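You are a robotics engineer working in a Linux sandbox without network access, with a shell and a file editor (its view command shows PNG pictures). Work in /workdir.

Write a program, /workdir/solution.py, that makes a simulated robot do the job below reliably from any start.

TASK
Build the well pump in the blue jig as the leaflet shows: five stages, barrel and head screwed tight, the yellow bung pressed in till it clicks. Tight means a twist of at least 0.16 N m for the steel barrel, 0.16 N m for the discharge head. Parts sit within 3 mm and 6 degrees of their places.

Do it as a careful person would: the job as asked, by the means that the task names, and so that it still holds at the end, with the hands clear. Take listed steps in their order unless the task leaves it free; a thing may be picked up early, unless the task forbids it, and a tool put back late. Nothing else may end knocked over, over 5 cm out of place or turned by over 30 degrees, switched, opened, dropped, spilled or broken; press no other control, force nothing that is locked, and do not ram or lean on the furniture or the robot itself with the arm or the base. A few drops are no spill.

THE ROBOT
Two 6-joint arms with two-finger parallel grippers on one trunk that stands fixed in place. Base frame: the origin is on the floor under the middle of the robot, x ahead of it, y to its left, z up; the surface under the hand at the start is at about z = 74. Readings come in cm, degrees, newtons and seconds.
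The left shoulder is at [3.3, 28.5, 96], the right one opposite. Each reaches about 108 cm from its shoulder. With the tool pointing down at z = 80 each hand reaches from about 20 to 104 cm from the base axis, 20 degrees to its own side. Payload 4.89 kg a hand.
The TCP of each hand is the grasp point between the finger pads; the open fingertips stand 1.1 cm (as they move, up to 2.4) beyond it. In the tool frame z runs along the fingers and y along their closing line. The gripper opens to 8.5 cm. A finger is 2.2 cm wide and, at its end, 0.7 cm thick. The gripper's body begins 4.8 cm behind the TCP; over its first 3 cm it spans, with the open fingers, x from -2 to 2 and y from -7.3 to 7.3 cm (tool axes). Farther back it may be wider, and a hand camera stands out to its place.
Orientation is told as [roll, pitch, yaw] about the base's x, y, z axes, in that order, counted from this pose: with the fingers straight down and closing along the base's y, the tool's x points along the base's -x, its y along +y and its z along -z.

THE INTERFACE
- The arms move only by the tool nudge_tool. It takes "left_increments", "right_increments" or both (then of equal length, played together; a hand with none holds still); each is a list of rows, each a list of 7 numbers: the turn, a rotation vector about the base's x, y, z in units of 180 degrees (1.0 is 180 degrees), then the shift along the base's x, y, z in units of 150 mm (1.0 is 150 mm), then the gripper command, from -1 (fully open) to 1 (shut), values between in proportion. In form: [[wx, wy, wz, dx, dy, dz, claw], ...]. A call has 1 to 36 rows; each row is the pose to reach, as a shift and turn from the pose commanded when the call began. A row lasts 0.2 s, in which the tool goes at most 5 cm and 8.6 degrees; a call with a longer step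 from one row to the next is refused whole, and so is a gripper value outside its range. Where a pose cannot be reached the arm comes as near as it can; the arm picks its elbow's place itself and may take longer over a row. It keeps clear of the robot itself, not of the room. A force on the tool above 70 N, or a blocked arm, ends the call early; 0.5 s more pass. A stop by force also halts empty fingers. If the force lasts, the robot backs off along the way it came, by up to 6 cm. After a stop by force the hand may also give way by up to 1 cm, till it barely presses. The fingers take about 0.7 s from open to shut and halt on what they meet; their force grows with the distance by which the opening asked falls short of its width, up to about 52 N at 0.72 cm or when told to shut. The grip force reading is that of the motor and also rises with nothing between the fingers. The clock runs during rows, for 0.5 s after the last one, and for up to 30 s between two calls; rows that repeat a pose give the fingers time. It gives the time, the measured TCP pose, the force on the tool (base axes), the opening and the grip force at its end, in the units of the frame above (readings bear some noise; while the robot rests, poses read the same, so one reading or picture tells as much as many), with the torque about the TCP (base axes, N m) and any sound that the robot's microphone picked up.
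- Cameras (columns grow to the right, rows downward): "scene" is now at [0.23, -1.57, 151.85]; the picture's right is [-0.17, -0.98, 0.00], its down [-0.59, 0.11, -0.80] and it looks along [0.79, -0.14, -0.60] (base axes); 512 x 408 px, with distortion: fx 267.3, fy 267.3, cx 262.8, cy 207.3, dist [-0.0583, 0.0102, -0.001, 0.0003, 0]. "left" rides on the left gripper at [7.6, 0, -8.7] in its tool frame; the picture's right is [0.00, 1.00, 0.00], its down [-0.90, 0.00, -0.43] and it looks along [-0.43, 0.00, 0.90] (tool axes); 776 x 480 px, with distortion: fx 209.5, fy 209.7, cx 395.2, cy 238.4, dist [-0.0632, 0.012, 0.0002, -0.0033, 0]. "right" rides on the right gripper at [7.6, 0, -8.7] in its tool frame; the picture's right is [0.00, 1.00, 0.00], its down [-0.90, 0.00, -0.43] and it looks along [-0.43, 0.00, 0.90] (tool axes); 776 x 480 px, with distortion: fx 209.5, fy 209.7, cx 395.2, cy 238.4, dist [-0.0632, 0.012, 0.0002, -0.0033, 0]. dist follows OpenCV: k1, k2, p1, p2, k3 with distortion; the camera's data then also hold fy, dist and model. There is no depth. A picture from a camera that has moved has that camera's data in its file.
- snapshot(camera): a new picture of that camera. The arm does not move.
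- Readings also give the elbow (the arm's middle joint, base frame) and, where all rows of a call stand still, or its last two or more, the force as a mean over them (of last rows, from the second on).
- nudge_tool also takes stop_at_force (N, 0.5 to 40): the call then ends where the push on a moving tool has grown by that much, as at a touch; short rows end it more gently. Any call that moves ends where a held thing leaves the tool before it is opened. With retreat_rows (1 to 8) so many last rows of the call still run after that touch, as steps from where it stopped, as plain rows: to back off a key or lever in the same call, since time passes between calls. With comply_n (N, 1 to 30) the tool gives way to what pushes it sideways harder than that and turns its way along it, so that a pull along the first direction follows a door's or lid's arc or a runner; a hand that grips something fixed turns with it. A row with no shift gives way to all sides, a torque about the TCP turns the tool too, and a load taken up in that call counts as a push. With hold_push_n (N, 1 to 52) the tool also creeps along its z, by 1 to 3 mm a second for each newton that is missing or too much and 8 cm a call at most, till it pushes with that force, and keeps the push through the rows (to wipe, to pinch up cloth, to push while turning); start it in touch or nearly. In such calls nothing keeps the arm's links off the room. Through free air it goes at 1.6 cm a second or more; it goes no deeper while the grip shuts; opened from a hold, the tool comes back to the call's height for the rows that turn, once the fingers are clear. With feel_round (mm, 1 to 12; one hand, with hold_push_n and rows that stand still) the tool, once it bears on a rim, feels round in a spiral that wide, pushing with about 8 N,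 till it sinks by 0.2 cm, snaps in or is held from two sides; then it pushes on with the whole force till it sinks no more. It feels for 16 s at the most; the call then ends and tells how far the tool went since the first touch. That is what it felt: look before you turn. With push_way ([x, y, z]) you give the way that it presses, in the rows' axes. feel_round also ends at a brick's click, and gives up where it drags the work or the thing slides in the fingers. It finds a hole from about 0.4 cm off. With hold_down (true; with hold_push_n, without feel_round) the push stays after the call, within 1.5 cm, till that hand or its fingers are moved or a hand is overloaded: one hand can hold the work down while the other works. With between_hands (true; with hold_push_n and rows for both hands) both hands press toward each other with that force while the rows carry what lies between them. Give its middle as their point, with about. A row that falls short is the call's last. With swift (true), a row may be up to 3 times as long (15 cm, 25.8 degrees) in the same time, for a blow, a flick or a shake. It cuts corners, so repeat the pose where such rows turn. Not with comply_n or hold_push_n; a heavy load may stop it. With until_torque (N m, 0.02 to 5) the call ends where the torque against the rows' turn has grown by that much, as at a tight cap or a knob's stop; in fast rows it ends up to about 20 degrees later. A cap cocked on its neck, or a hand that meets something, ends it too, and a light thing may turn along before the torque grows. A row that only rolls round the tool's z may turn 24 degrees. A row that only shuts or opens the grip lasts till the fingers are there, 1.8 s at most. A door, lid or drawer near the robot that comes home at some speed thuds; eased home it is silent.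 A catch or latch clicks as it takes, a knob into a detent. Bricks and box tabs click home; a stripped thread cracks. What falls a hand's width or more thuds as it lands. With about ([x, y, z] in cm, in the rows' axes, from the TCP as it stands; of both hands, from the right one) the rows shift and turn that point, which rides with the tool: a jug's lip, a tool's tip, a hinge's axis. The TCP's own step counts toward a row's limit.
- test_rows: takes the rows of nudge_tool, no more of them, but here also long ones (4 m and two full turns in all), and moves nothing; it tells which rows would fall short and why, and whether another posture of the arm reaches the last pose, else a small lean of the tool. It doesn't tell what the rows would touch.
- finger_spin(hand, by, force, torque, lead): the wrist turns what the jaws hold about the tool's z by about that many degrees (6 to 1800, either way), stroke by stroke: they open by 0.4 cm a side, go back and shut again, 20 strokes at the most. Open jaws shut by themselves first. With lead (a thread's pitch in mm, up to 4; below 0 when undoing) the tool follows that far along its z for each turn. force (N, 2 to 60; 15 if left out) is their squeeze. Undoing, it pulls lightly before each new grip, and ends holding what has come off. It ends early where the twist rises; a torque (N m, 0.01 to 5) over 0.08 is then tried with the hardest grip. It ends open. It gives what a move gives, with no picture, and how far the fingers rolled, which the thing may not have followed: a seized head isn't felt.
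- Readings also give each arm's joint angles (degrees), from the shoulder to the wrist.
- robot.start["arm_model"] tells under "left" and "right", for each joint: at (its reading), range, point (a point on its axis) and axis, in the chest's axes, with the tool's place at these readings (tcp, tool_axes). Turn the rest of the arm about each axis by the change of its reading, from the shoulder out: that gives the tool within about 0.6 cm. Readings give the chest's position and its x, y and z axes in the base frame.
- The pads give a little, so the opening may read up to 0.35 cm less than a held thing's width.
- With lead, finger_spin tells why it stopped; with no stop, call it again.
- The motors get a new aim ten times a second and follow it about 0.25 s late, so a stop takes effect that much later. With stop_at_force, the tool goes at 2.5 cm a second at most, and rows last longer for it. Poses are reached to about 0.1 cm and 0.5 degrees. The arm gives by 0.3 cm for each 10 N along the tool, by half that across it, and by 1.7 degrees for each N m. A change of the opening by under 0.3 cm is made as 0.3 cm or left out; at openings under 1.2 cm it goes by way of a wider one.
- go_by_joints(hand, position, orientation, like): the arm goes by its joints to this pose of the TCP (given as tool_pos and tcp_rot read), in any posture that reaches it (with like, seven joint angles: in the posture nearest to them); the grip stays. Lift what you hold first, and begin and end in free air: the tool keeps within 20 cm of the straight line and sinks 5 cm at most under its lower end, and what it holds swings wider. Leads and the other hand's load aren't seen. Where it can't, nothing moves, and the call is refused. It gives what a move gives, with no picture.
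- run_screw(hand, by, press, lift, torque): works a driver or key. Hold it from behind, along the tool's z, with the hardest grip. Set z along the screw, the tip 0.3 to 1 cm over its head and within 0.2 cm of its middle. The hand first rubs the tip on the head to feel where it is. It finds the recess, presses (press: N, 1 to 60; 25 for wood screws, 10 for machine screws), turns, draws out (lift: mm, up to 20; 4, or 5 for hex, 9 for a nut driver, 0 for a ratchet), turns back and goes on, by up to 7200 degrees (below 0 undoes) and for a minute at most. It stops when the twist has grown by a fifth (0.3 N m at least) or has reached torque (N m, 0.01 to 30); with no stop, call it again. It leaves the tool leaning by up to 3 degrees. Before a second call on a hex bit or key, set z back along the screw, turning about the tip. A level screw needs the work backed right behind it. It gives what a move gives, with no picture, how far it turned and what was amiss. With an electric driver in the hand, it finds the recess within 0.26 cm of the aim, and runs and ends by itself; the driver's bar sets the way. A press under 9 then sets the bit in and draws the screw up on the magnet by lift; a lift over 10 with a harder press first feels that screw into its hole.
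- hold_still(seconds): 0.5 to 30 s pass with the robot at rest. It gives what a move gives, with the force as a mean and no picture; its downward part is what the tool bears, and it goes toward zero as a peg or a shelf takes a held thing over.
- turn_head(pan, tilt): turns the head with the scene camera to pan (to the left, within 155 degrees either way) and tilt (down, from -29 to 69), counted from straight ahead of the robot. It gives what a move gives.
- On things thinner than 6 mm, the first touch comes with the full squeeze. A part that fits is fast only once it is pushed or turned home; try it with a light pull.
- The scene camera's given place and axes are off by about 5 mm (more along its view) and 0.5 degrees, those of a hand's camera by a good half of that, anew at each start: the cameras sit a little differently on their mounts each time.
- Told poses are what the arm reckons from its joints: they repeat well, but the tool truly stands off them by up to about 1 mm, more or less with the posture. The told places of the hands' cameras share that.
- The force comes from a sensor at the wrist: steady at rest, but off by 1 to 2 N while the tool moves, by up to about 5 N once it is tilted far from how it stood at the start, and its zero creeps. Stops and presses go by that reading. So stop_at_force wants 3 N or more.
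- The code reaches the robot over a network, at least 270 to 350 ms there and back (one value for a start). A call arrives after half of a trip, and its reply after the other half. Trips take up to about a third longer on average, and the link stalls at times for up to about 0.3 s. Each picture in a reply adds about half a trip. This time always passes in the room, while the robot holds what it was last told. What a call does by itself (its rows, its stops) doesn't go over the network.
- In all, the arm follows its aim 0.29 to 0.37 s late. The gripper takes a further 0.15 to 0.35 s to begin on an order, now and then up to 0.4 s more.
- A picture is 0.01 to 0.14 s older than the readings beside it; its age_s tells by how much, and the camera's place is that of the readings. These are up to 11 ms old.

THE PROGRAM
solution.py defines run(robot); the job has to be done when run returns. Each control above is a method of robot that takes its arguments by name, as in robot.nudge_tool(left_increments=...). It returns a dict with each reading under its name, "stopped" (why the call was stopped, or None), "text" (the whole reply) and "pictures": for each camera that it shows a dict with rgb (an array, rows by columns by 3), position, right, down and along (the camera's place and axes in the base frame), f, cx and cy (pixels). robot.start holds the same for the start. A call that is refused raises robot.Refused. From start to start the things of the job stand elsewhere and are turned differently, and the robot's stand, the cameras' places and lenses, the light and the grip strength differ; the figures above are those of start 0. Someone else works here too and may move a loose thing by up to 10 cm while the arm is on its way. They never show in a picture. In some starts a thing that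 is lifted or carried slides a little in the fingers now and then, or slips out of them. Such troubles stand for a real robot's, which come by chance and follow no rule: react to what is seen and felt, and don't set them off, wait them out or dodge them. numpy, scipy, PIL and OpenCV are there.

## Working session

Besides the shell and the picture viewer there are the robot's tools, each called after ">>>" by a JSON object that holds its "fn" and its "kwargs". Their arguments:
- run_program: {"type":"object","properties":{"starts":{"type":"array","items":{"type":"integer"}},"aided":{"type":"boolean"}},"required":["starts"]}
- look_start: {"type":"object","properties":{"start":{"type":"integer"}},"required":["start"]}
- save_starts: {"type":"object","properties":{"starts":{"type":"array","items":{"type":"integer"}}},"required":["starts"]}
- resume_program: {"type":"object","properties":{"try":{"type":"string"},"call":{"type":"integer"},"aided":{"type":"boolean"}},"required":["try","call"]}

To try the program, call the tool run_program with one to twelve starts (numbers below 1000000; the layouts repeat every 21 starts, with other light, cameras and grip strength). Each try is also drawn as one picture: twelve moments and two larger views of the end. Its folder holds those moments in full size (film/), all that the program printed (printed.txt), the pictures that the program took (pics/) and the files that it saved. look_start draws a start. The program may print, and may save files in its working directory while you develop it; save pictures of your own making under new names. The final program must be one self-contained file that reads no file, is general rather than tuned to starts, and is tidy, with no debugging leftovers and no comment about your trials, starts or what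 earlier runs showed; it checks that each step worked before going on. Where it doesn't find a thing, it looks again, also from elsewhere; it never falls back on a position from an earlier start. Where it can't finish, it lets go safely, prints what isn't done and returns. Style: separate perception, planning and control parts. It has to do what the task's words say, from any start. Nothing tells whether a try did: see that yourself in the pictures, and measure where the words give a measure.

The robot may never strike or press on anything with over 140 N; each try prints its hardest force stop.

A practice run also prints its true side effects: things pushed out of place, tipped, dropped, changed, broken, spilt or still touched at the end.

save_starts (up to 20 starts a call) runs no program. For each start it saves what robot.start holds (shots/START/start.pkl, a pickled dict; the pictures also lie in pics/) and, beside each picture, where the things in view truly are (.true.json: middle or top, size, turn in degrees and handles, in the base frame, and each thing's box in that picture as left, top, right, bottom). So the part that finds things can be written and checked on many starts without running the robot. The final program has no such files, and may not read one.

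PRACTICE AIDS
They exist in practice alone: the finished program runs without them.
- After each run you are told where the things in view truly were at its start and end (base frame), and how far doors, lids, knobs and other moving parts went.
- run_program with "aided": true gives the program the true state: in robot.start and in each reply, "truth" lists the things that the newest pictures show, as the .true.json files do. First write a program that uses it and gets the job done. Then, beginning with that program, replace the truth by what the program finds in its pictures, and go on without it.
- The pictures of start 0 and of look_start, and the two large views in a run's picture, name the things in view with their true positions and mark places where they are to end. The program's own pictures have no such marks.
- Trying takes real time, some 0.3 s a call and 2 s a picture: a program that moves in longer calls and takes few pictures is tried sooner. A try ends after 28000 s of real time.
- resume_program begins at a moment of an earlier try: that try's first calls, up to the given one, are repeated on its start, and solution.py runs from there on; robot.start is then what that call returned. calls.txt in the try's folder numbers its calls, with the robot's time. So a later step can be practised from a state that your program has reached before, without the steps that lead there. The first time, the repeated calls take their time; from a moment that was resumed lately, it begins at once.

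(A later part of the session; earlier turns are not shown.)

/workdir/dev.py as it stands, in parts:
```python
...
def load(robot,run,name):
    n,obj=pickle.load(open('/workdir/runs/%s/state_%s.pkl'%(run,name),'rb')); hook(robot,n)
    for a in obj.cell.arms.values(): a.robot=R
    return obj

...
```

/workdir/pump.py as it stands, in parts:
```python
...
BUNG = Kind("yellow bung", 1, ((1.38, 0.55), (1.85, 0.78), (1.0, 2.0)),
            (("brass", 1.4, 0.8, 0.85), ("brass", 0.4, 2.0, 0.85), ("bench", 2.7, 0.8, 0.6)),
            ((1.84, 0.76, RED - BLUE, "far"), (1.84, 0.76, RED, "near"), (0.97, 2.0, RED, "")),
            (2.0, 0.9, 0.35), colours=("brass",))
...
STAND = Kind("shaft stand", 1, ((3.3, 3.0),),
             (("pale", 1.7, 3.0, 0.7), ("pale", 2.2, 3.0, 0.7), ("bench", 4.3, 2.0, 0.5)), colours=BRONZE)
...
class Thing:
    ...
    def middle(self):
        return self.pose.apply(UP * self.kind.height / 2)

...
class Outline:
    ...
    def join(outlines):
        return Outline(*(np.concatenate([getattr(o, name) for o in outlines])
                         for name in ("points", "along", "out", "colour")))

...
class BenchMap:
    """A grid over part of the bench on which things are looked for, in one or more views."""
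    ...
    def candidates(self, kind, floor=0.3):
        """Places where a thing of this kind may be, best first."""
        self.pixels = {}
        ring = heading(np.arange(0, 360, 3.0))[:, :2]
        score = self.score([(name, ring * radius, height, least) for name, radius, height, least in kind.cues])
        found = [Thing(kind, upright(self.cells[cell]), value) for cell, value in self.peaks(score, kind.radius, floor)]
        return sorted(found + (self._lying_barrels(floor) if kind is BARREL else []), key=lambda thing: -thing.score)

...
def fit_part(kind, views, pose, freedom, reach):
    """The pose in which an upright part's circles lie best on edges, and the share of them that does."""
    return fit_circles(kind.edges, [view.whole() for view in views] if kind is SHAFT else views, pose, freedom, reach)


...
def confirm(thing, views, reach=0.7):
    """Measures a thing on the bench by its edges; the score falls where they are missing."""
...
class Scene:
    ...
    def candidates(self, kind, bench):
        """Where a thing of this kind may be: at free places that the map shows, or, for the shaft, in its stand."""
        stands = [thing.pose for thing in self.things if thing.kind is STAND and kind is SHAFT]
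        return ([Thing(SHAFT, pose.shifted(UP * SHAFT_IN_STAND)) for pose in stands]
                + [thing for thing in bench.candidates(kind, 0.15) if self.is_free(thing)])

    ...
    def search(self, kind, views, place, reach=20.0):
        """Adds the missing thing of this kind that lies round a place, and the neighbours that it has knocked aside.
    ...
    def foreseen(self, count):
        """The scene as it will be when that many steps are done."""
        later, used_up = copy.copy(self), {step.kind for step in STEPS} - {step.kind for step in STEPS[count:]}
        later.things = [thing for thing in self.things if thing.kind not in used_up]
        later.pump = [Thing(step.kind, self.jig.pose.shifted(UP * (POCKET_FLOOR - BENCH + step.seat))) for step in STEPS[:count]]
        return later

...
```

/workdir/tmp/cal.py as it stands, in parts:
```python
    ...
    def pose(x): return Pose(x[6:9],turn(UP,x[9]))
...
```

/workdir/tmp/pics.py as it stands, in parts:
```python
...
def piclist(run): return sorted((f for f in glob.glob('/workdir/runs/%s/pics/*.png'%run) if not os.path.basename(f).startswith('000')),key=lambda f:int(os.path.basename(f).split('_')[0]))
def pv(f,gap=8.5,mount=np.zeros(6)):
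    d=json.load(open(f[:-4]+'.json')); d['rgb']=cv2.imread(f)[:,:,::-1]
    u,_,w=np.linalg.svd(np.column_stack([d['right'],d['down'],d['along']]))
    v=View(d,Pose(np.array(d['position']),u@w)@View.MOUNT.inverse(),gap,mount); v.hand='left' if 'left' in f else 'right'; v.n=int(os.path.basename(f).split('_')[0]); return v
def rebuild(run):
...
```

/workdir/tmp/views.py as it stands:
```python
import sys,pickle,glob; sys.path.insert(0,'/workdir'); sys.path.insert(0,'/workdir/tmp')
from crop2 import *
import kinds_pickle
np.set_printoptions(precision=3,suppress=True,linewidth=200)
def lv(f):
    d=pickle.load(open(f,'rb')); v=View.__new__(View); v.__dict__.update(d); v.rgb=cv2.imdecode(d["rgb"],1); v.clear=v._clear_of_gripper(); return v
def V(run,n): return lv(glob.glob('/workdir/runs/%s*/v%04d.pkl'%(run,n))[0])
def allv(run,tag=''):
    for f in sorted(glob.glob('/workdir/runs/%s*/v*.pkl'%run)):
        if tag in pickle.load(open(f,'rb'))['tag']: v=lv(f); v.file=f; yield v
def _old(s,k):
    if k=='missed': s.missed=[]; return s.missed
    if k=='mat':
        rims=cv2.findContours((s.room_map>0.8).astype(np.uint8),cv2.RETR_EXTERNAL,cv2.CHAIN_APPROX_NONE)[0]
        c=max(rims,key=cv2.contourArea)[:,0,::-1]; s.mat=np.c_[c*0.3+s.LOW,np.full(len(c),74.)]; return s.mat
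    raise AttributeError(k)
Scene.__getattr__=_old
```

```bash
cd /workdir; sed -n 95,256p src/b_shapes.py; cat src/c2_detect.py
```

```text
    def height(self):
        return self.profile[-1][1]

    @property
    def grip_width(self):
        return self.grip[0]

    @property
    def is_long(self):
        return self.height > 10.0

    @property
    def is_flat(self):
        return self.height < self.radius

    @cached_property
    def rims(self):
        """Points on the lower and the upper rim of each cylinder."""
        ring, feet = heading(np.arange(0, 360, 18.0)), (0.0, *(top for _, top in self.profile))
        return np.array([np.vstack([ring * radius + UP * foot, ring * radius + UP * top])
                         for (radius, top), foot in zip(self.profile, feet)])

    @cached_property
    def flip(self):
        """The part turned end for end, in its own axes."""
        return Pose(UP * self.height, turn([1, 0, 0], 180))

    @cached_property
    def rests(self):
        """The tilts at which it can lie by itself: on a side of its section's hull, with its bulk over that side."""
        section = self.rims[:, [0, 10, 20, 30]][..., [0, 2]]
        bulk = np.average(section.mean(1), 0, np.ptp(section[..., 0], axis=1) ** 2 * np.ptp(section[..., 1], axis=1))
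        corners = section.reshape(-1, 2)[ConvexHull(section.reshape(-1, 2)).vertices]
        return sorted({round(math.degrees(math.acos(unit(b - a)[0]))) for a, b in zip(corners, np.roll(corners, -1, 0))
                       if min((bulk - a) @ unit(b - a), (b - bulk) @ unit(b - a)) > 0.04 * self.height + 0.1})

    def resting(self, rot, place):
        """The pose with these axes in which it touches the bench's level, with its middle over the place."""
        foot = (place - rot[:, 2] * self.height / 2) * LEVEL
        return Pose(foot + UP * (BENCH - (self.rims @ rot[2]).min()), rot)


HOUSING = Kind("suction housing", 1, ((3.9, 0.2), (3.0, 1.0), (2.76, 5.0), (2.3, 5.2)),
               (("grey", 1.9, 5.2, 0.8), ("thing", 2.5, 5.0, 0.8), ("thing", 2.4, 1.0, 0.8), ("bench", 5.0, 2.0, 0.5)),
               ((2.76, 5.0, RED, ""), (1.11, 5.2, -RED, "")), (5.5, 2.2, 0.6))
BAND = Kind("strainer band", 1, ((3.0, 2.0),),
            (("thing", 2.9, 2.0, 0.55), ("bench", 1.7, 1.2, 0.7), ("bench", 3.9, 1.2, 0.6)),
            ((3.0, 2.0, RED, ""), (2.77, 2.0, -RED, "")), (6.0, 0.25, 0.5), bore=2.77)
IMPELLER = Kind("impeller", 5, ((2.2, 0.85), (0.8, 1.6)),
                (("pale", 1.7, 0.85, 0.85), ("bench", 3.0, 0.6, 0.6), ("shade", 0.2, 1.6, 0.4)),
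                ((2.21, 0.85, RED, ""), (1.18, 0.85, -RED, ""), (0.8, 1.6, RED, "")),
                (4.4, 0.12, 0.22), colours=("grey",))
DIFFUSER = Kind("diffuser", 5, ((2.75, 1.7), (2.45, 1.95)),
                (("black", 2.3, 1.8, 0.8), ("black", 1.5, 1.7, 0.8), ("bench", 3.7, 1.0, 0.6)),
                ((2.75, 1.7, RED - GREEN, "far"), (2.75, 0.0, RED - GREEN, "near"), (0.9, 1.25, 2 * GREEN - RED, "")),
                (5.5, 0.2, 0.4), colours=("black",))
BUSH = Kind("bronze bush", 1, ((0.75, 1.4),),
            (("warm", 0.58, 1.4, 0.7), ("shade", 0.1, 1.4, 0.4), ("bench", 1.6, 0.8, 0.75)),
            ((0.72, 1.4, RED, ""), (0.43, 1.4, -RED, "")), (1.5, 0.3, 0.35), colours=BRONZE)
SEAT = Kind("valve seat", 1, ((2.75, 1.2), (1.05, 2.0)),
            (("blue", 2.2, 1.2, 0.85), ("bench", 3.6, 0.7, 0.6)),
            ((2.74, 1.2, BLUE - RED, "far"), (2.72, 1.2, BLUE, "near"), (1.67, 1.2, -BLUE, ""), (0.77, 2.0, -BLUE, "")),
            (5.5, 0.15, 0.35), colours=("blue",))
POPPET = Kind("valve poppet", 1, ((2.0, 0.4), (1.35, 1.9)),
              (("red", 1.6, 0.5, 0.85), ("red", 0.6, 1.9, 0.85), ("bench", 2.9, 0.6, 0.6)),
              ((2.0, 0.4, RED - GREEN, "far"), (2.0, 0.0, RED - GREEN, "near"), (1.25, 1.9, RED, "")),
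              (2.7, 0.65, 0.4), colours=("red", "black"))
SPRING = Kind("valve spring", 1, ((1.65, 1.7),),
              (("thing", 1.57, 0.9, 0.45), ("bench", 0.6, 0.9, 0.7), ("bench", 2.6, 0.9, 0.7)),
              ((1.62, 1.55, GREY, "far"), (1.62, 0.2, GREY, "near"), (1.46, 1.55, -GREY, "near"), (1.46, 0.2, -GREY, "far")),
              (3.3, 0.15, 0.35), bore=1.48)
HEAD = Kind("discharge head", 1, ((2.75, 1.1), (3.0, 2.15), (2.35, 4.3)),
            (("warm", 1.8, 4.3, 0.8), ("brass", 2.7, 2.2, 0.5), ("shade", 0.8, 4.3, 0.7), ("bench", 4.2, 2.0, 0.5)),
            ((1.38, 4.3, -RED, ""), (3.0, 2.15, RED - GREEN, "far")), (4.5, 2.75, 0.55), flats=45.0, colours=BRONZE)
BUNG = Kind("yellow bung", 1, ((1.38, 0.55), (1.85, 0.78), (1.0, 2.0)),
            (("brass", 1.4, 0.8, 0.85), ("brass", 0.4, 2.0, 0.85), ("bench", 2.7, 0.8, 0.6)),
            ((1.84, 0.76, RED - BLUE, "far"), (1.84, 0.76, RED, "near"), (0.97, 2.0, RED, "")),
            (2.0, 0.9, 0.35), colours=("brass",))
SHAFT = Kind("pump shaft", 1, ((0.82, 4.0), (0.54, 12.4), (0.38, 14.0)),
             (("pale", 0.1, 14.0, 0.5), ("grey", 0.68, 4.0, 0.4), ("bench", 0.9, 14.0, 0.45)),
             ((0.32, 14.0, RED, ""),), (1.0, 7.5, 0.6))
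BARREL = Kind("steel barrel", 1, ((3.0, 12.2),),
              (("grey", 2.9, 12.2, 0.3), ("shade", 2.0, 12.2, 0.9), ("bench", 3.7, 12.2, 0.5)),
              ((3.0, 12.2, RED, ""), (2.8, 12.2, -RED, "")), (6.0, 8.7, 0.55), bore=2.8, lean=42.0)
STAND = Kind("shaft stand", 1, ((3.3, 3.0),),
             (("pale", 1.7, 3.0, 0.7), ("pale", 2.2, 3.0, 0.7), ("bench", 4.3, 2.0, 0.5)), colours=BRONZE)
JIG = Kind("jig", 1, ((8.0, 1.8),), (("blue", 4.7, 0.8, 0.85), ("blue", 2.0, 0.8, 0.85), ("bench", 8.6, 0.5, 0.45)))
LOOSE_KINDS = (SEAT, POPPET, BUNG, DIFFUSER, IMPELLER, HEAD, HOUSING, STAND, SHAFT, BARREL, BAND, SPRING, BUSH)
REVERSIBLE = (BARREL, BAND, BUSH, SPRING)
MIRRORING = (HOUSING, SHAFT, BARREL, BAND, BUSH)
SHAFT_IN_STAND = 0.4


@dataclass(eq=False)
class Thing:
    """A thing on the bench; the pose is that of its foot, with z along its axis.

    either_way: its ends look alike, and nothing is known yet of which is its foot.
    tumbled: it has fallen anyhow, and is known by its silhouette alone.
    """
    kind: Kind
    pose: Pose
    score: float = 1.0
    either_way: bool = False
    tumbled: bool = False

    @property
    def middle(self):
        return self.pose.apply(UP * self.kind.height / 2)

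    @property
    def standing(self):
        return self.pose.tilt < 1.0 and not self.tumbled

    @property
    def top(self):
        return self.solid()[:, 2].max()

    def surface(self):
        return self.pose.apply(cylinder_points(self.kind.radius, self.kind.height))

    def solid(self):
        ring = heading(np.arange(0, 360, 30.0)) * self.kind.radius * 1.03
        return self.pose.apply(np.vstack([ring, ring + UP * self.kind.height]))

    def distance(self, other):
        """The level distance between the two things' axes."""
        mine, theirs = (t.pose.apply(UP * np.linspace(0.1, 0.9, 9)[:, None] * t.kind.height) for t in (self, other))
        return np.linalg.norm((mine[:, None] - theirs)[..., :2], axis=-1).min()


@dataclass(frozen=True)
class Step:
    """A picture of the leaflet.

    seat: the height of the part's foot over the pocket's floor when it is home.
    guide: the part of the pump by which it is aimed. push: the hardest push that it may need.
    key: the angle after which its square or hexagon fits again.
    catch: how far over its seat it first meets its thread or its snap.
    tight_below: the height of its foot below which a push fit has it, so that it must not be pulled.
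    """
    kind: Kind
    seat: float
    guide: Kind
    push: float = 8.0
    key: float = 0.0
    catch: float = 0.0
    tight_below: float = 0.0

    @property
    def entered(self):
        """The height of the part's foot when it has gone as far as a plain push takes it."""
        return POCKET_FLOOR + self.seat + self.catch


STAGE, THREAD_LENGTH, THREAD_LEAD = 1.7, 0.45, 0.15
STEPS = (Step(HOUSING, 0.0, JIG, 12.0, 90.0), Step(BAND, 1.6, HOUSING), Step(SHAFT, 1.2, HOUSING),
         *(step for k in range(5) for step in (Step(IMPELLER, 5.2 + STAGE * k, SHAFT, 34.0, 60.0, tight_below=13.1),
                                               Step(DIFFUSER, 5.0 + STAGE * k, IMPELLER, 12.0))),
         Step(BUSH, 13.6, SHAFT, 25.0, tight_below=14.6), Step(SEAT, 13.5, SHAFT, 25.0, tight_below=14.5),
         Step(POPPET, 14.7, SEAT, 12.0), Step(SPRING, 15.2, POPPET), Step(BARREL, 3.7, SEAT, 10.0, catch=THREAD_LENGTH),
         Step(HEAD, 14.8, BARREL, 10.0, catch=THREAD_LENGTH), Step(BUNG, 18.5, HEAD, 4.0, catch=0.12))
def ramp(value, low, high):
    return np.clip((value - low) / (high - low), 0, 1)


def colour_classes(view):
    """Maps, from 0 to 1, of how each pixel's colour compares with that of the bench's green mat."""
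    logs = np.log(cv2.GaussianBlur(view.rgb.astype(np.float32), (0, 0), 0.6) + 8)
    tone = np.stack([logs[..., 0] - logs[..., 1], logs[..., 2] - logs[..., 1], logs[..., 1]], -1)
    greenish = (tone[..., 0] < -0.2) & (tone[..., 1] < -0.04) & (tone[..., 2] > 4.0) & (view.clear > 0)
    if greenish.sum() > 500:
        tone -= np.median(tone[greenish], 0)
    red, blue, light = tone[..., 0], tone[..., 1], tone[..., 2]
    thing = ramp(np.hypot(red - 0.03, blue), 0.11, 0.25)
    warm = ramp(red, 0.15, 0.28) * ramp(red, 0.9, 0.75)
    neutral = warm * ramp(red - blue, 0.55, 0.4)
    return {"thing": thing, "bench": 1 - thing, "warm": warm * ramp(light, -0.75, -0.5),
            "grey": neutral * ramp(light, -0.6, -0.4), "pale": neutral * ramp(light, -0.15, 0.1),
            "black": warm * ramp(light, -0.35, -0.55), "shade": ramp(light, 0.1, -0.3),
            "blue": ramp(blue - red, 0.2, 0.45), "red": ramp(red, 0.65, 0.85),
            "brass": warm * ramp(red - blue, 0.35, 0.6)}


class BenchMap:
    """A grid over part of the bench on which things are looked for, in one or more views."""
    CELL = 0.3

    def __init__(self, views, low, high):
        xs, ys = (np.arange(a, b, self.CELL, dtype=np.float32) for a, b in zip(low, high))
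        x, y = np.meshgrid(xs, ys, indexing="ij")
        self.cells = np.stack([x, y, np.full_like(x, BENCH)], -1)
        self.views = views
        self.classes = [{name: (255 * level).astype(np.uint8) for name, level in colour_classes(view).items()}
                        for view in views]
        self.pixels = {}

    def layer(self, index, name, height):
        """A colour class, as it looks on the level plane at that height; zero where it is hidden."""
        view = self.views[index]
        if (index, height) not in self.pixels:
            self.pixels[index, height] = view.project(self.cells + UP * height).astype(np.float32)
        shown, clear = (cv2.remap(image, self.pixels[index, height], None, cv2.INTER_LINEAR)
                        for image in (self.classes[index][name], view.clear))
        return shown * clear / 255, clear

    def kernel(self, points):
        half = math.ceil(np.abs(points).max() / self.CELL) + 1
        spots = points / self.CELL + half
        kernel = np.histogram2d(*spots.T, bins=2 * half + 1, range=[[-0.5, 2 * half + 0.5]] * 2)[0]
        return (kernel / kernel.sum()).astype(np.float32)

    def score(self, cues):
        """How well each cell fits cues (colour class, points round it, height, least share), over all views."""
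        total, weights = 0.0, 1e-3
        kernels = [self.kernel(points) for _, points, _, _ in cues]
        for index, view in enumerate(self.views):
            fit, weight = 1.0, unit(view.camera.pos - self.cells)[..., 2] ** 6
            for (name, _, height, least), kernel in zip(cues, kernels):
                shown, clear = (cv2.filter2D(m, -1, kernel) for m in self.layer(index, name, height))
                share = shown / np.maximum(clear, 1e-3)
                fit = fit * ramp(share, 0.4 * least, least) * (0.85 + 0.15 * share)
                weight = weight * ramp(clear, 0.5, 0.9)
            total, weights = total + fit * weight, weights + weight
        return total / np.maximum(weights, 0.05)

    def candidates(self, kind, floor=0.3):
        """Places where a thing of this kind may be, best first."""
        self.pixels = {}
        ring = heading(np.arange(0, 360, 3.0))[:, :2]
        score = self.score([(name, ring * radius, height, least) for name, radius, height, least in kind.cues])
        found = [Thing(kind, upright(self.cells[cell]), value) for cell, value in self.peaks(score, kind.radius, floor)]
        return sorted(found + (self._lying_barrels(floor) if kind is BARREL else []), key=lambda thing: -thing.score)

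    def peaks(self, score, radius, floor):
        """(cell, score) of the cells that are the best within the radius, best first."""
        score = cv2.GaussianBlur(score, (0, 0), 0.7)
        cells = np.argwhere((score > floor) & (score == ndimage.maximum_filter(score, int(2 * radius / self.CELL))))
        return sorted(((tuple(cell), float(score[tuple(cell)])) for cell in cells), key=lambda peak: -peak[1])

    def furniture(self):
        """Cells where no view shows the mat, and that join up with the map's border."""
        mat = np.max([self.layer(index, "bench", 0.0)[0] for index in range(len(self.views))], 0)
        covered = ndimage.grey_closing((mat < 0.5).astype(np.uint8), (7, 7), mode="nearest")
        labels = ndimage.label(ndimage.grey_opening(covered, (7, 12), mode="nearest"))[0]
        return np.isin(labels, np.r_[labels[0], labels[-1], labels[:, 0], labels[:, -1]]) & (labels > 0)

    def _lying_barrels(self, floor):
        def patch(lengths, widths, angle):
            u, v = np.meshgrid(lengths, widths)
            return (u.reshape(-1, 1) * heading(angle) + v.reshape(-1, 1) * heading(angle + 90))[:, :2]

        half, radius, angles = BARREL.height / 2, BARREL.radius, np.arange(0, 180, 10.0)
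        length, width = np.arange(-half + 0.3, half, 0.2), np.arange(-1.2, 1.3, 0.2)
        scores = np.array([self.score([("warm", patch(length, width, angle), 2 * radius - 0.2, 0.95),
                                       ("bench", patch(length, [-radius - 1.0, radius + 1.0], angle), radius, 0.85),
                                       ("bench", patch([-half - 2.0, half + 2.0], width, angle), radius, 0.3)])
                           for angle in angles])
        best = angles[np.argmax(scores, 0)]
        return [Thing(BARREL, on_side(self.cells[cell] + UP * radius, best[cell], BARREL.height), score, either_way=True)
                for cell, score in self.peaks(scores.max(0), radius, floor)]
```

>>> {"fn": "save_starts", "kwargs": {"starts": [32,33,39]}}

```text
shots/32: start.pkl, pics/000_scene.true.json, pics/000_right.true.json, pics/000_left.true.json
shots/33: start.pkl, pics/000_scene.true.json, pics/000_right.true.json, pics/000_left.true.json
shots/39: start.pkl, pics/000_scene.true.json, pics/000_right.true.json, pics/000_left.true.json
```

```bash
cd /workdir/tmp; cat > t78.py <<'P'
from pics import *
s,mounts,kins=rebuild('029_start33')
fs={int(os.path.basename(f).split('_')[0]):f for f in piclist('029_start33')}
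s=copy.copy(s); s=s.foreseen(19); s.things=[t for t in s.things if t.kind is STAND]; s.held=[]
for ns,place in (((1023,1026,1029),[82,-8,75]),((1032,1035,1038),[82,-8,75]),((1066,1069,1072),[74,-6,75]),((1075,1078,1081),[74,-6,75]),((1118,1121,1124),[74,-6,75])):
    vs=[pv(fs[n],3.5,mounts['right']) for n in ns]; place=np.array(place,float)
    b=BenchMap(vs,place[:2]-9,place[:2]+9)
    c=b.candidates(BUNG,0.15); print(ns,[(t.middle.round(1),round(t.score,2)) for t in c])
    for t in c[:1]:
        print('  support',[round(fit_part(BUNG,[v],t.pose,[1,1,0,0,0,0],0.7)[1],2) for v in vs],'all',round(fit_part(BUNG,vs,t.pose,[1,1,0,0,0,0],0.7)[1],2),'conf',confirm(t,vs).score)
    s2=copy.copy(s); s2.things=list(s.things)
    t=s2.search(BUNG,vs,place,9.0); print('  ->',t.middle.round(1),t.pose.tilt,t.tumbled,t.score)
P
python3 t78.py; cat ../src/c1_view.py | sed -n 60,170p
```

```text
(1023, 1026, 1029) [(array([82., -8., 75.]), 0.96)]
  support [0.57, 0.53, 0.54] all 0.55 conf 0.7063148815688354
  -> [81.9 -8.  75. ] 180.0 True 0.7063148815688354
(1032, 1035, 1038) [(array([81.7, -8. , 75. ]), 0.97)]
  support [0.57, 0.56, 0.62] all 0.58 conf 0.8204256428200741
  -> [81.9 -7.9 75. ] 180.0 True 0.8204256428200741
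(1066, 1069, 1072) [(array([74., -6., 75.]), 0.97)]
  support [0.55, 0.59, 0.53] all 0.56 conf 0.6667477075737595
  -> [74.  -6.1 75. ] 180.0 True 0.6667477075737595
(1075, 1078, 1081) [(array([74., -6., 75.]), 0.98)]
  support [0.63, 0.56, 0.65] all 0.58 conf 0.9530550453053908
  -> [73.9 -6.  75. ] 180.0 True 0.9530550453053908
(1118, 1121, 1124) [(array([74., -6., 75.]), 0.98)]
  support [0.61, 0.58, 0.61] all 0.58 conf 0.8249088352181743
  -> [74.  -5.9 75. ] 180.0 True 0.8249088352181743

    def past(self, solids):
        """The view with these convex solids, too, counted as hiding what is behind them."""
        view = copy.copy(self)
        view.clear = self.clear * self._clear_of(solids)
        return view

    def whole(self):
        """The view with nothing counted as hidden, for things that are nearer than the fingers."""
        view = copy.copy(self)
        view.clear = self._clear_of([])
        return view


@dataclass
class Outline:
    """Edge points of a thing. Going `out` across an edge, the mix `colour` of a view's planes falls."""
    points: np.ndarray
    along: np.ndarray
    out: np.ndarray
    colour: np.ndarray

    @staticmethod
    def join(outlines):
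        return Outline(*(np.concatenate([getattr(o, name) for o in outlines])
                         for name in ("points", "along", "out", "colour")))

    @staticmethod
    def circle(radius, height, colour, count=48):
        out = heading(np.arange(count) * 360.0 / count)
        return Outline(out * radius + UP * height, np.cross(UP, out), out, np.tile(colour, (count, 1)))

    @staticmethod
    def flanks(radius, height, colour, eye, count=20):
        """The two lines in which the wall of a cylinder ends, seen from the eye."""
        spread = math.degrees(math.acos(min(radius / np.linalg.norm(eye[:2]), 1.0)))
        out = np.repeat(heading(azimuth_of(eye) + np.array([-spread, spread])), count, 0)
        rises = np.tile(np.linspace(0.05, 0.95, count), 2)[:, None] * height * UP
        return Outline(out * radius + rises, np.tile(UP, (2 * count, 1)), out, np.tile(colour, (2 * count, 1)))

    @staticmethod
    def polygon(corners, colour, count=12, trim=0.08):
        """Corners run anticlockwise, seen from above."""
        share = np.linspace(trim, 1 - trim, count)[:, None]
        sides = []
        for a, b in zip(corners, np.roll(corners, -1, 0)):
            along = np.tile(unit(b - a), (count, 1))
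            sides.append(Outline(a + share * (b - a), along, np.cross(along, UP), np.tile(colour, (count, 1))))
        return Outline.join(sides)

    def only(self, keep):
        return Outline(self.points[keep], self.along[keep], self.out[keep], self.colour[keep])

    def facing(self, eye):
        """The sine of the angle under which the wall below each edge point is seen from the eye."""
        return np.sum(unit(eye - self.points) * self.out, 1)

    def drawn(self, view, pose):
        """Pixels of the points and the outward normals in the picture."""
        pixels = view.project(pose.apply(self.points))
        along = unit(view.project(pose.apply(self.points + 0.01 * self.along)) - pixels)
        out = view.project(pose.apply(self.points + 0.01 * self.out)) - pixels
        normals = along[:, ::-1] * [1, -1]
        return pixels, normals * np.sign(np.sum(normals * out, 1))[:, None]


def edge_strength(view, outline, pixels, normals):
    """The relative fall of each point's colour mix across the edge; pixels may have leading axes."""
    inner, outer = view.read(view.planes, pixels - 0.9 * normals), view.read(view.planes, pixels + 0.9 * normals)
    return np.sum((inner - outer) * outline.colour, -1)


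def best_shift(view, outline, pose, reach):
    """The shift in the picture, up to reach pixels, that lays the outline best on edges."""
    pixels, normals = outline.drawn(view, pose)
    steps = np.arange(-math.ceil(reach), math.ceil(reach) + 1.0)
    shifts = np.stack(np.meshgrid(steps, steps), -1).reshape(-1, 2)
    shifts = shifts[np.linalg.norm(shifts, axis=1) <= reach + 0.5]
    spots = pixels + shifts[:, None]
    score = np.sum(np.tanh(edge_strength(view, outline, spots, normals) / 40) * view.sees(spots), 1)
    return shifts[np.argmax(score)]


def find_edges(view, outline, pose, reach, shift=0.0):
    """Where the edges lie, within reach pixels of the outline: which points, their pixels and normals."""
    pixels, normals = outline.drawn(view, pose)
    offsets = np.arange(-reach - 0.5, reach + 0.51, 0.5)
    along = normals[:, ::-1] * [1, -1]
    spots = pixels + shift + offsets[:, None, None] * normals
    strength = sum(edge_strength(view, outline, spots + side * along, normals) for side in (-1, 0, 1)) / 3
    peak = np.argmax(strength * (1 - 0.3 * (offsets / offsets[-1]) ** 2)[:, None], 0)
    index, inner = np.arange(len(peak)), np.clip(peak, 1, len(offsets) - 2)
    before, top, after = (strength[inner + k, index] for k in (-1, 0, 1))
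    fine = np.clip(0.5 * (before - after) / np.minimum(before - 2 * top + after, -1e-3), -1, 1)
    found = pixels + shift + (offsets[inner] + 0.5 * fine)[:, None] * normals
    good = (peak == inner) & (top > 7) & view.sees(found)
    return good, found[good], normals[good]


def robust_solve(residuals, start, sigma, middle=None):
    """Least squares on pixel residuals, with outliers faded out and a normal prior on each parameter."""
    x, middle = np.array(start, float), np.zeros(len(start)) if middle is None else middle
    for _ in range(4):
        r = residuals(x)
        jacobian = np.stack([(residuals(x + 1e-3 * e) - r) / 1e-3 for e in np.eye(len(x))], 1)
        scale = max(0.45, 1.5 * np.median(np.abs(r))) if len(r) else 1.0
        weight = 1 / (1 + (r / scale) ** 2) ** 1.5
        normal = jacobian.T @ (jacobian * weight[:, None]) + np.diag(1 / np.square(sigma))
        x -= np.linalg.solve(normal, jacobian.T @ (weight * r) + (x - middle) / np.square(sigma))
    return x
```

```bash
cd /workdir; cat runs/029_start39/printed.txt; ls runs/029_start39 runs/029_start39/film; python3 - <<'P'
import re
L=[l.split() for l in open('/workdir/runs/029_start39/calls.txt')]
print(set(tuple(l[3:]) for l in L))
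P
sed -n 1,60p src/c1_view.py; grep -n "RED\b.*=" src/*.py | head
```

```text
The steel barrel is tightened with 0.58 N m after 3.02 turns.
The discharge head is tightened with 0.58 N m after 3.00 turns.
The pump is built.
runs/029_start39:
calls.txt
film
film.png
pics
printed.txt
solution.py

runs/029_start39/film:
00_0s.png
01_50s.png
02_100s.png
03_187s.png
04_291s.png
05_449s.png
06_723s.png
07_892s.png
08_1100s.png
09_1352s.png
10_1666s.png
11_1997s.png
{('nudge_tool',), ('hold_still',), ('snapshot',)}
# ======================================================================================
# Perception
# ======================================================================================

EDGE_BLOOM = 0.4  # pixels by which bright faces seem to grow


class View:
    """A picture of a hand camera, with the pose of the tool that it was taken from."""
    MOUNT = Pose(np.array([7.6, 0.0, -8.7]), turn([0, 1, 0], -25.46) @ turn(UP, 90))

    def __init__(self, picture, tool, gap, mount=np.zeros(6)):
        self.rgb = np.ascontiguousarray(picture["rgb"], np.uint8)
        self.focal = np.array([picture["f"], picture.get("fy", picture["f"])])
        self.centre = np.array([picture["cx"], picture["cy"]])
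        self.dist = np.array(picture.get("dist", np.zeros(5)), float)
        self.tool, self.gap = tool, gap
        self.set_mount(mount)
        self.clear = self._clear_of_gripper()

    @cached_property
    def planes(self):
        """Red, green, blue and how grey each pixel is."""
        return np.dstack([self.rgb, 255 * (self.rgb.min(2) + 20.0) / (self.rgb.max(2) + 20.0)]).astype(np.uint8)

    def set_mount(self, correction):
        self.camera = self.tool @ Pose(correction[:3], from_turn_vector(correction[3:])) @ self.MOUNT

    def project(self, points):
        local = (points - self.camera.pos) @ self.camera.rot
        depth = np.maximum(local[..., 2], 0.3 * np.linalg.norm(local, axis=-1))
        x, y = local[..., 0] / depth, local[..., 1] / depth
        k1, k2, p1, p2, k3 = self.dist
        r2 = x * x + y * y
        radial = 1 + r2 * (k1 + r2 * (k2 + r2 * k3))
        bent = np.stack([x * radial + 2 * p1 * x * y + p2 * (r2 + 2 * x * x),
                         y * radial + p1 * (r2 + 2 * y * y) + 2 * p2 * x * y], -1)
        return bent * self.focal + self.centre

    @staticmethod
    def read(image, pixels):
        """The image's values at pixels of any array shape."""
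        flat = np.asarray(pixels, np.float32).reshape(-1, 2)
        grid = np.pad(flat, ((0, -len(flat) % 512), (0, 0))).reshape(-1, 512, 2)
        values = cv2.remap(image, grid, None, cv2.INTER_LINEAR).astype(np.float32)
        return values.reshape(-1, *image.shape[2:])[:len(flat)].reshape(*pixels.shape[:-1], *image.shape[2:])

    def sees(self, pixels):
        return self.read(self.clear, pixels) > 0.99

    def _clear_of_gripper(self):
        return self._clear_of([self.tool.apply(solid) for solid in gripper_solids(self.gap)])

    def _clear_of(self, solids):
        mask = np.ones(self.rgb.shape[:2], np.float32)
        for solid in solids:
            pixels = self.project(solid).astype(np.float32)
            cv2.fillConvexPoly(mask, cv2.convexHull(pixels).round().astype(np.int32), 0.0)
        return cv2.erode(mask, np.ones((5, 5)), borderValue=0)

src/b_shapes.py:59:RED, GREEN, BLUE, GREY = np.eye(4)
src/b_shapes.py:142:            ((3.0, 2.0, RED, ""), (2.77, 2.0, -RED, "")), (6.0, 0.25, 0.5), bore=2.77)
src/b_shapes.py:153:            ((0.72, 1.4, RED, ""), (0.43, 1.4, -RED, "")), (1.5, 0.3, 0.35), colours=BRONZE)
src/b_shapes.py:168:            ((1.38, 4.3, -RED, ""), (3.0, 2.15, RED - GREEN, "far")), (4.5, 2.75, 0.55), flats=45.0, colours=BRONZE)
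src/b_shapes.py:178:              ((3.0, 12.2, RED, ""), (2.8, 12.2, -RED, "")), (6.0, 8.7, 0.55), bore=2.8, lean=42.0)
```

View /workdir/runs/029_start39/film.png

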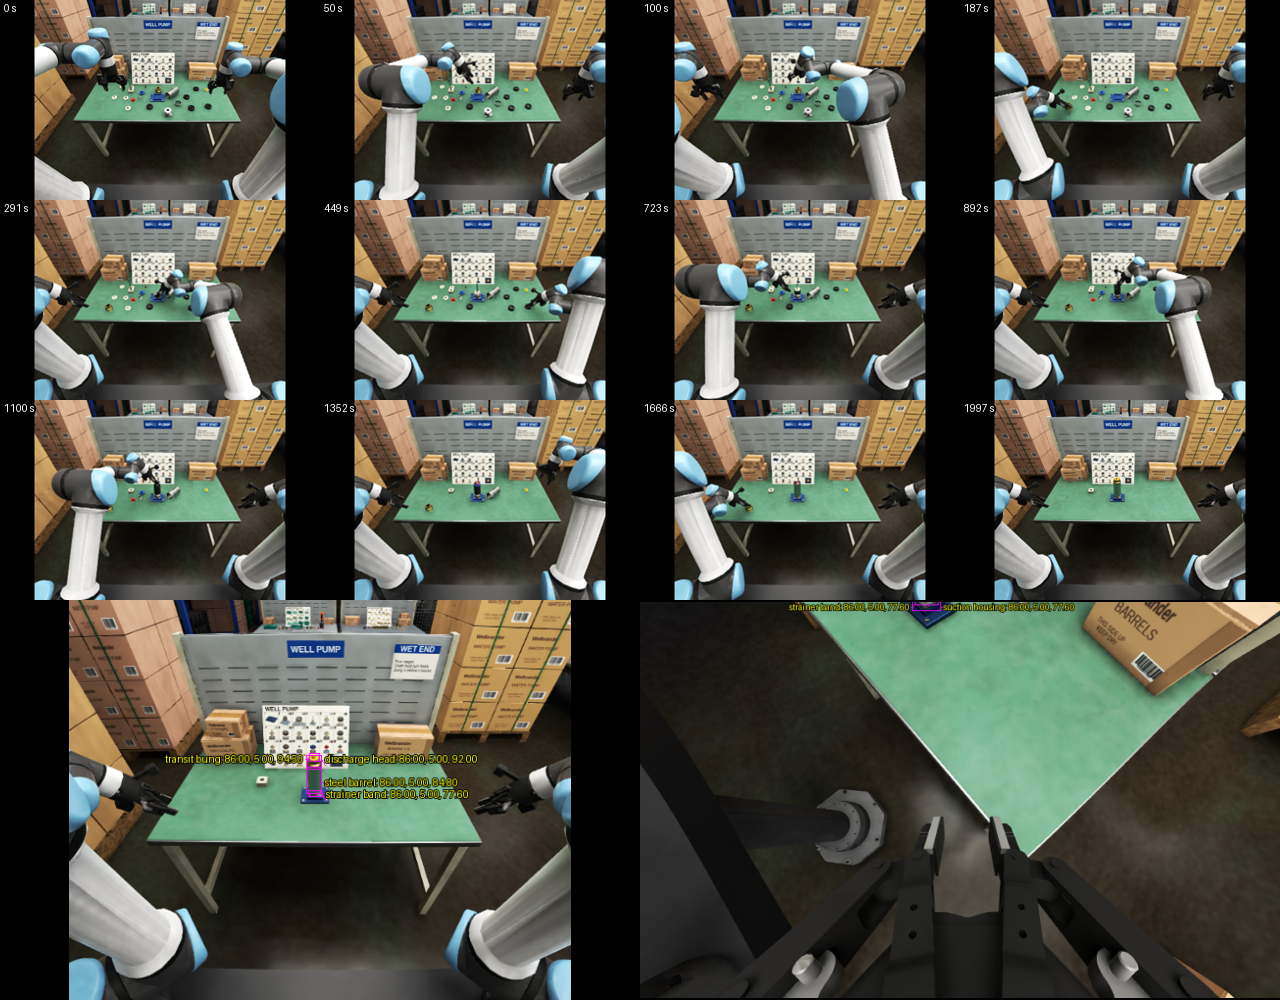

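```bash
cd /workdir/tmp; cat > t79.py <<'P'
from pics import *
run=sys.argv[1]
L=[l.split() for l in open('/workdir/runs/%s/calls.txt'%run)]
fs=piclist(run); k=0; last=0; seg=[]
for n,t,_,name in L:
    t=float(t)
    if name=='snapshot':
        d=json.load(open(fs[k][:-4]+'.json')); k+=1
        if len(seg)>=int(sys.argv[2]): print(n,os.path.basename(fs[k-1])[:-4],np.round(d['position']).astype(int),' '.join(seg[:-1]))
        seg=[]
    else: seg.append(('h' if name=='hold_still' else '')+'%.1f'%(t-last))
    last=t
P
python3 t79.py 029_start39 6 | cut -c1-260
```

```text
100 123_left [95  4 93] 1.6 2.3 2.3 h1.3 1.7
109 134_right [62 -8 96] 8.6 1.3 3.3 1.5 2.2 3.2 4.6
122 149_right [67 -3 92] 1.4 3.2 2.2 h1.3 1.8
151 181_right [ 78 -12  90] 1.6 2.3 2.5 h1.2 1.8
169 201_right [86  6 93] 4.0 1.9 3.5 1.8 1.5 1.6
190 224_left [ 95  30 100] 1.6 4.8 1.7 1.8 1.7 1.8 h1.3 2.1
208 244_left [86  5 99] 4.2 2.2 3.4 2.1 1.8 1.1
224 261_left [73 28 91] 1.5 2.4 2.4 h1.3 1.8
247 286_left [86  4 96] 3.7 8.1 2.1 1.5 1.6
264 304_right [ 75 -37  90] 1.5 2.3 2.2 h1.3 1.8
285 326_right [86  6 96] 4.0 6.4 3.4 2.1 1.6 1.5
303 346_left [86 33 91] 1.5 2.4 2.4 h1.3 1.8
323 368_left [86  4 98] 4.0 1.8 2.9 17.5 h1.3 6.7 2.4 1.6
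340 386_right [ 73 -22  90] 1.5 2.4 2.2 h1.3 1.7
364 411_right [86  6 98] 4.1 5.2 3.6 2.5 1.8 1.5
382 430_left [87 44 90] 1.5 2.4 2.2 h1.3 1.8
399 447_left [ 86   4 100] 4.2 1.7 5.9 1.4 1.5
415 464_left [74 11 91] 1.4 2.4 2.2 h1.3 1.8
440 490_left [ 86   4 100] 4.2 4.0 3.5 2.6 1.5 1.6
456 507_left [103  40  91] 1.5 2.3 2.4 h1.3 1.8
473 524_left [ 86   4 102] 4.0 1.8 4.7 1.5 1.6
490 542_right [ 87 -20  90] 1.6 2.4 2.2 h1.3 1.8
511 564_right [ 86   6 102] 4.2 2.9 3.2 2.8 1.5 1.6
531 585_left [102  31  91] 1.5 2.3 2.5 h1.3 1.7
571 626_right [ 99 -31  90] 1.5 2.3 2.4 h1.3 1.8
595 651_right [ 86   6 103] 4.0 1.7 3.6 2.5 1.6 1.6
612 668_left [102  17  91] 1.4 2.2 1.5 h1.3 1.8
629 686_left [ 86   4 105] 4.2 2.2 3.9 1.5 1.4
645 702_left [92 19 90] 1.5 2.5 2.4 h1.3 1.8
669 727_left [ 86   4 105] 4.0 2.6 3.9 1.5 1.6
685 743_left [83 26 91] 1.5 2.1 1.8 h1.3 1.7
720 779_left [86 20 91] 1.4 2.4 2.2 h1.3 1.7
735 794_left [ 86   5 107] 2.0 3.9 2.1 2.1 1.5 1.6
809 870_right [ 93 -15 102] 1.7 4.1 2.6 h1.3 1.8 4.7 1.2 3.2 1.7 2.2 2.3 1.8 1.3
819 881_right [ 93 -15  99] 1.4 3.3 2.5 h1.3 1.7
892 956_right [ 86   4 106] 4.2 2.1 8.2 1.7 1.3 4.0 6.5 3.1 5.6 3.2 5.4 3.6 5.6 3.1 5.7 3.1 5.6 3.6 5.6 3.6 5.6 3.1 5.7 3.1 6.6 3.8 5.6 4.1 5.6 3.2 5.8 10.2 4.1 5.7 6.6 1.2 1.2 2.0 1.4 1.3 1.5 1.3 1.4 1.4 1.3 1.3 1.3 1.2 1.1 1.2 1.2 1.1 3.1 2.0
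909 974_left [72 44 93] 1.4 2.4 2.2 h1.3 1.8
1004 1071_left [ 86   5 109] 4.0 2.0 2.3 1.4 2.7 5.7 2.2 4.4 2.2 4.8 2.1 4.8 2.2 5.0 2.2 4.8 2.2 4.8 2.1 4.7 2.1 5.0 2.2 4.8 2.3 4.8 2.1 4.9 2.1 4.8 2.2 4.4 2.2 4.6 2.1 4.9 2.1 4.8 2.2 4.8 2.2 4.6 2.2 4.8 2.1 4.8 2.2 4.8 2.2 4.8 8.1 1.1 1.2 1.2 1.1 1.2 1.1 1.2
1022 1089_right [ 97 -41  91] 2.4 2.1 1.8 h1.3 1.8
1047 1115_right [ 86   5 110] 3.6 1.6 1.7 1.8 1.8 1.7 1.8 1.9 1.6 1.4
```

```bash
cd /workdir/runs; grep -h -A3 "work_in n3" 02[0-5]*/log.txt 01*/log.txt 2>/dev/null | grep -v "^--" | cut -c1-250 | tail -40
```

```text
730 t1256 l do/fit/work2/work_in n3 part [86.38  4.89 90.45] az -64 off [ 0.18 -0.18 -0.05] F [2.5 4.  6.6] T [-0.23  0.25 -0.26] gap 3.2 53.8 
732 t1260 l work2/work_in/push/feel n10 part [86.37  4.86 90.49] az -64 off [-0.01 -0.01  1.11] F [ 2.5  1.6 -0.5] T [-0.31  0.16 -0.24] gap 3.2 53.7 STOP row 7 (
733 t1261 l rel2/release/let_go/set_gap n1 tcp [86.03  5.56 92.71] az -65 off [-0.01 -0.08 -0.1 ] F [ 2.2  1.6 -1.3] T [-0.27  0.14 -0.23] gap 4.76 0.1 
734 t1263 l release/move/follow2 n3 tcp [86.03  5.53 95.17] az -65 off [-0.01 -0.11 -0.09] F [ 2.6  0.9 -1. ] T [-0.2   0.19 -0.28] gap 4.76 0.1 
863 t1534 r do/fit/work2/work_in n3 part [85.79  4.5  88.29] az 70 off [-0.36 -0.54 -0.24] F [ 1.1 -1.5  7.5] T [-0.01 -0.4  -0.21] gap 5.92 53.5 
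865 t1538 r work2/work_in/push/feel n34 part [85.73  4.66 88.08] az 70 off [0.01 0.12 9.88] F [-0.6  0.9 -1.6] T [-0.16 -0.19 -0.15] gap 5.92 53.9 STOP row 4 (
866 t1539 r withdraw/move/follow2 n4 part [85.6   4.69 88.75] az 71 off [-0.04  0.04  0.07] F [-0.8  0.6 -2.4] T [-0.11 -0.21 -0.2 ] gap 5.92 53.6 
867 t1543 r do/fit/withdraw/feel n14 part [85.56  4.73 92.94] az 71 off [-0.07  0.05  0.11] F [-1.7  1.1 -2. ] T [-0.12 -0.19 -0.23] gap 5.92 53.0 
743 t1271 r do/fit/work2/work_in n3 part [86.21  0.22 90.62] az 68 off [ 0.08  0.19 -0.09] F [-2.2 -0.7 10.4] T [-0.15  0.34  0.05] gap 3.2 56.8 
745 t1274 r work2/work_in/push/feel n11 part [86.24  0.2  90.63] az 68 off [0.02 0.   1.25] F [0.6 0.3 3.8] T [-0.14  0.12  0.02] gap 3.2 57.0 STOP row 7 (
746 t1276 r rel2/release/let_go/set_gap n1 tcp [85.93 -0.36 93.19] az 68 off [ 0.    0.07 -0.03] F [0.6 0.4 1.3] T [-0.17  0.08 -0.02] gap 4.79 0.0 
747 t1277 r release/move/follow2 n3 tcp [85.91 -0.37 95.63] az 68 off [-0.02  0.06 -0.04] F [1.  0.2 1. ] T [-0.12  0.14  0.02] gap 4.79 0.0 
213 t375 l do/fit/work2/work_in n3 part [86.12  4.95 77.08] az -66 off [-0.07 -0.14 -0.07] F [-5.3  3.5  7.5] T [-0.12 -0.29 -0.06] gap 5.88 48.9 
215 t378 l work2/work_in/push/feel n11 part [86.14  4.95 77.07] az -66 off [0.   0.   1.29] F [-0.2  0.2  1.5] T [0.09 0.   0.05] gap 5.88 48.8 STOP row 5 (
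216 t380 l withdraw/move/follow2 n4 part [86.11  4.95 77.49] az -66 off [ 0.01  0.   -0.18] F [-3.8  3.8 -2.2] T [ 0.03 -0.05  0.  ] gap 5.88 48.7 
217 t384 l do/fit/withdraw/feel n13 part [86.16  4.8  81.34] az -66 off [ 0.05 -0.15 -0.04] F [-0.5 -1.3 -1.9] T [ 0.03 -0.14  0.08] gap 5.88 48.9 
922 t1640 r do/fit/work2/work_in n3 part [86.36  0.31 89.57] az 67 off [ 0.11 -0.17 -0.07] F [-0.5  2.7  5.3] T [-0.15 -0.23 -0.12] gap 5.92 61.2 
924 t1643 r work2/work_in/push/feel n38 part [86.28  0.29 89.56] az 67 off [-0.08  0.03 11.36] F [-0.7  2.3  1.8] T [-0.13 -0.21 -0.14] gap 5.92 60.9 STOP row 4 (
925 t1645 r withdraw/move/follow2 n4 part [86.25  0.28 90.13] az 68 off [ 0.07 -0.01 -0.03] F [-0.7  1.1 -2.6] T [-0.14 -0.06 -0.13] gap 5.92 61.4 
926 t1648 r do/fit/withdraw/feel n10 part [86.27  0.28 92.86] az 68 off [ 0.09 -0.01 -0.07] F [-0.8  1.1 -2.7] T [-0.14 -0.06 -0.15] gap 5.92 61.8 
861 t1502 r do/fit/work2/work_in n3 part [86.16  4.89 81.52] az 70 off [ 0.06  0.04 -8.  ] F [-1.1 -1.  -2.9] T [ 0.14 -0.1  -0.17] gap 5.99 50.3 
863 t1507 r work2/work_in/push/feel n12 part [86.14  4.96 79.12] az 70 off [-0.05  0.02  0.91] F [-1.1 -0.3 -0.6] T [ 0.27 -0.26 -0.18] gap 5.99 49.9 STOP row 12 
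864 t1508 r move/follow2 n2 tcp [85.72  4.06 89.91] az 70 off [ 0.   -0.01  0.25] F [-1.1  0.2  2.6] T [ 0.19 -0.16 -0.17] gap 5.99 49.5 
865 t1512 r fit/screw/turn_to n13 tcp [85.22  4.44 89.91] az 32 off [-0.04 -0.08  0.25] F [-1.1 -0.7  3.3] T [ 0.21 -0.18 -0.08] gap 5.99 49.7 
635 t1139 l do/fit/work2/work_in n3 part [86.31  4.77 88.73] az -64 off [ 0.12 -0.18 -0.57] F [-1.7  1.7  0.9] T [-0.21 -0.03 -0.02] gap 5.47 62.0 STOP row 3 (
637 t1144 l work2/work_in/push/feel n19 part [86.26  4.79 88.72] az -64 off [-0.06  0.03  2.14] F [-0.5  1.   1.7] T [-0.2  -0.18  0.02] gap 5.47 61.7 STOP row 15 
638 t1146 l rel2/release/let_go/set_gap n1 tcp [86.01  5.23 91.01] az -64 off [ 0.03 -0.12 -0.09] F [-0.3  0.9 -1. ] T [-0.21 -0.09  0.  ] gap 7.08 0.0 
639 t1148 l rel2/release/move n3 tcp [85.99  5.25 93.67] az -64 off [ 0.01 -0.1  -0.18] F [-0.6  0.3 -1.8] T [-0.17 -0.13  0.04] gap 7.08 0.1 
313 t673 l do/fit/work2/work_in n3 part [85.85  5.   87.92] az -51 off [-0.29 -0.02 -0.04] F [ 6.7 -1.8  6.4] T [-0.1   0.13 -0.04] gap 4.28 53.7 
315 t681 l work2/work_in/push/feel n29 part [85.93  4.95 81.87] az -50 off [ 0.08 -0.07  2.48] F [ 5.5 -1.8  1.4] T [-0.06  0.14 -0.07] gap 4.28 53.5 STOP row 29 
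316 t683 l do/fit/let_go/set_gap n1 tcp [85.32  5.42 84.27] az -51 off [-0.21 -0.01 -0.09] F [ 3.3 -0.4 -0.9] T [ 0.04  0.39 -0.1 ] gap 5.92 0.1 
317 t685 l check2/check/move n3 tcp [85.33  5.52 86.61] az -51 off [-0.2   0.09 -0.13] F [ 2.6 -0.2 -1.6] T [-0.03  0.28 -0.08] gap 5.92 0.1 
726 t1494 l do/fit/work2/work_in n3 part [85.82  4.95 90.14] az -65 off [-0.27 -0.02 -1.44] F [ 2.7 -1.3  1.1] T [ 0.16  0.34 -0.03] gap 3.2 60.6 STOP row 3 (
728 t1498 l work2/work_in/push/feel n7 part [85.83  4.95 90.13] az -65 off [0.   0.   0.81] F [ 2.5 -1.1 -0.1] T [ 0.14  0.3  -0.03] gap 3.2 61.1 STOP row 6 (
729 t1500 l do/fit/let_go/set_gap n1 tcp [85.38  5.84 92.81] az -65 off [0.   0.   0.01] F [ 2.2 -0.9 -0.5] T [ 0.14  0.31 -0.03] gap 4.76 0.0 
730 t1502 l check2/check/move n3 tcp [85.4   5.82 95.26] az -65 off [ 0.02 -0.02  0.01] F [ 2.9 -0.6 -1.7] T [ 0.02  0.36 -0.1 ] gap 4.76 0.1 
826 t1718 r do/fit/work2/work_in n3 part [86.13 -0.14 81.49] az 67 off [-0.03  0.05 -7.95] F [-0.6 -1.8 -3.9] T [ 0.27 -0.1   0.  ] gap 6.03 54.6 
828 t1723 r work2/work_in/push/feel n11 part [86.09 -0.19 78.61] az 68 off [ 0.   -0.06  0.41] F [-0.9 -1.8  2.9] T [0.24 0.07 0.01] gap 6.03 54.6 
829 t1725 r fit/move n2 tcp [85.78 -0.8  89.43] az 68 off [ 0.01 -0.06  0.66] F [-1.2 -1.7  6.3] T [ 0.24  0.1  -0.02] gap 6.03 54.8 
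830 t1730 r do/fit/turn_to n14 tcp [85.44 -0.41 89.41] az 28 off [-0.05 -0.    0.64] F [-2.9 -0.9  4.8] T [ 0.39 -0.31  0.18] gap 6.03 54.9 
```

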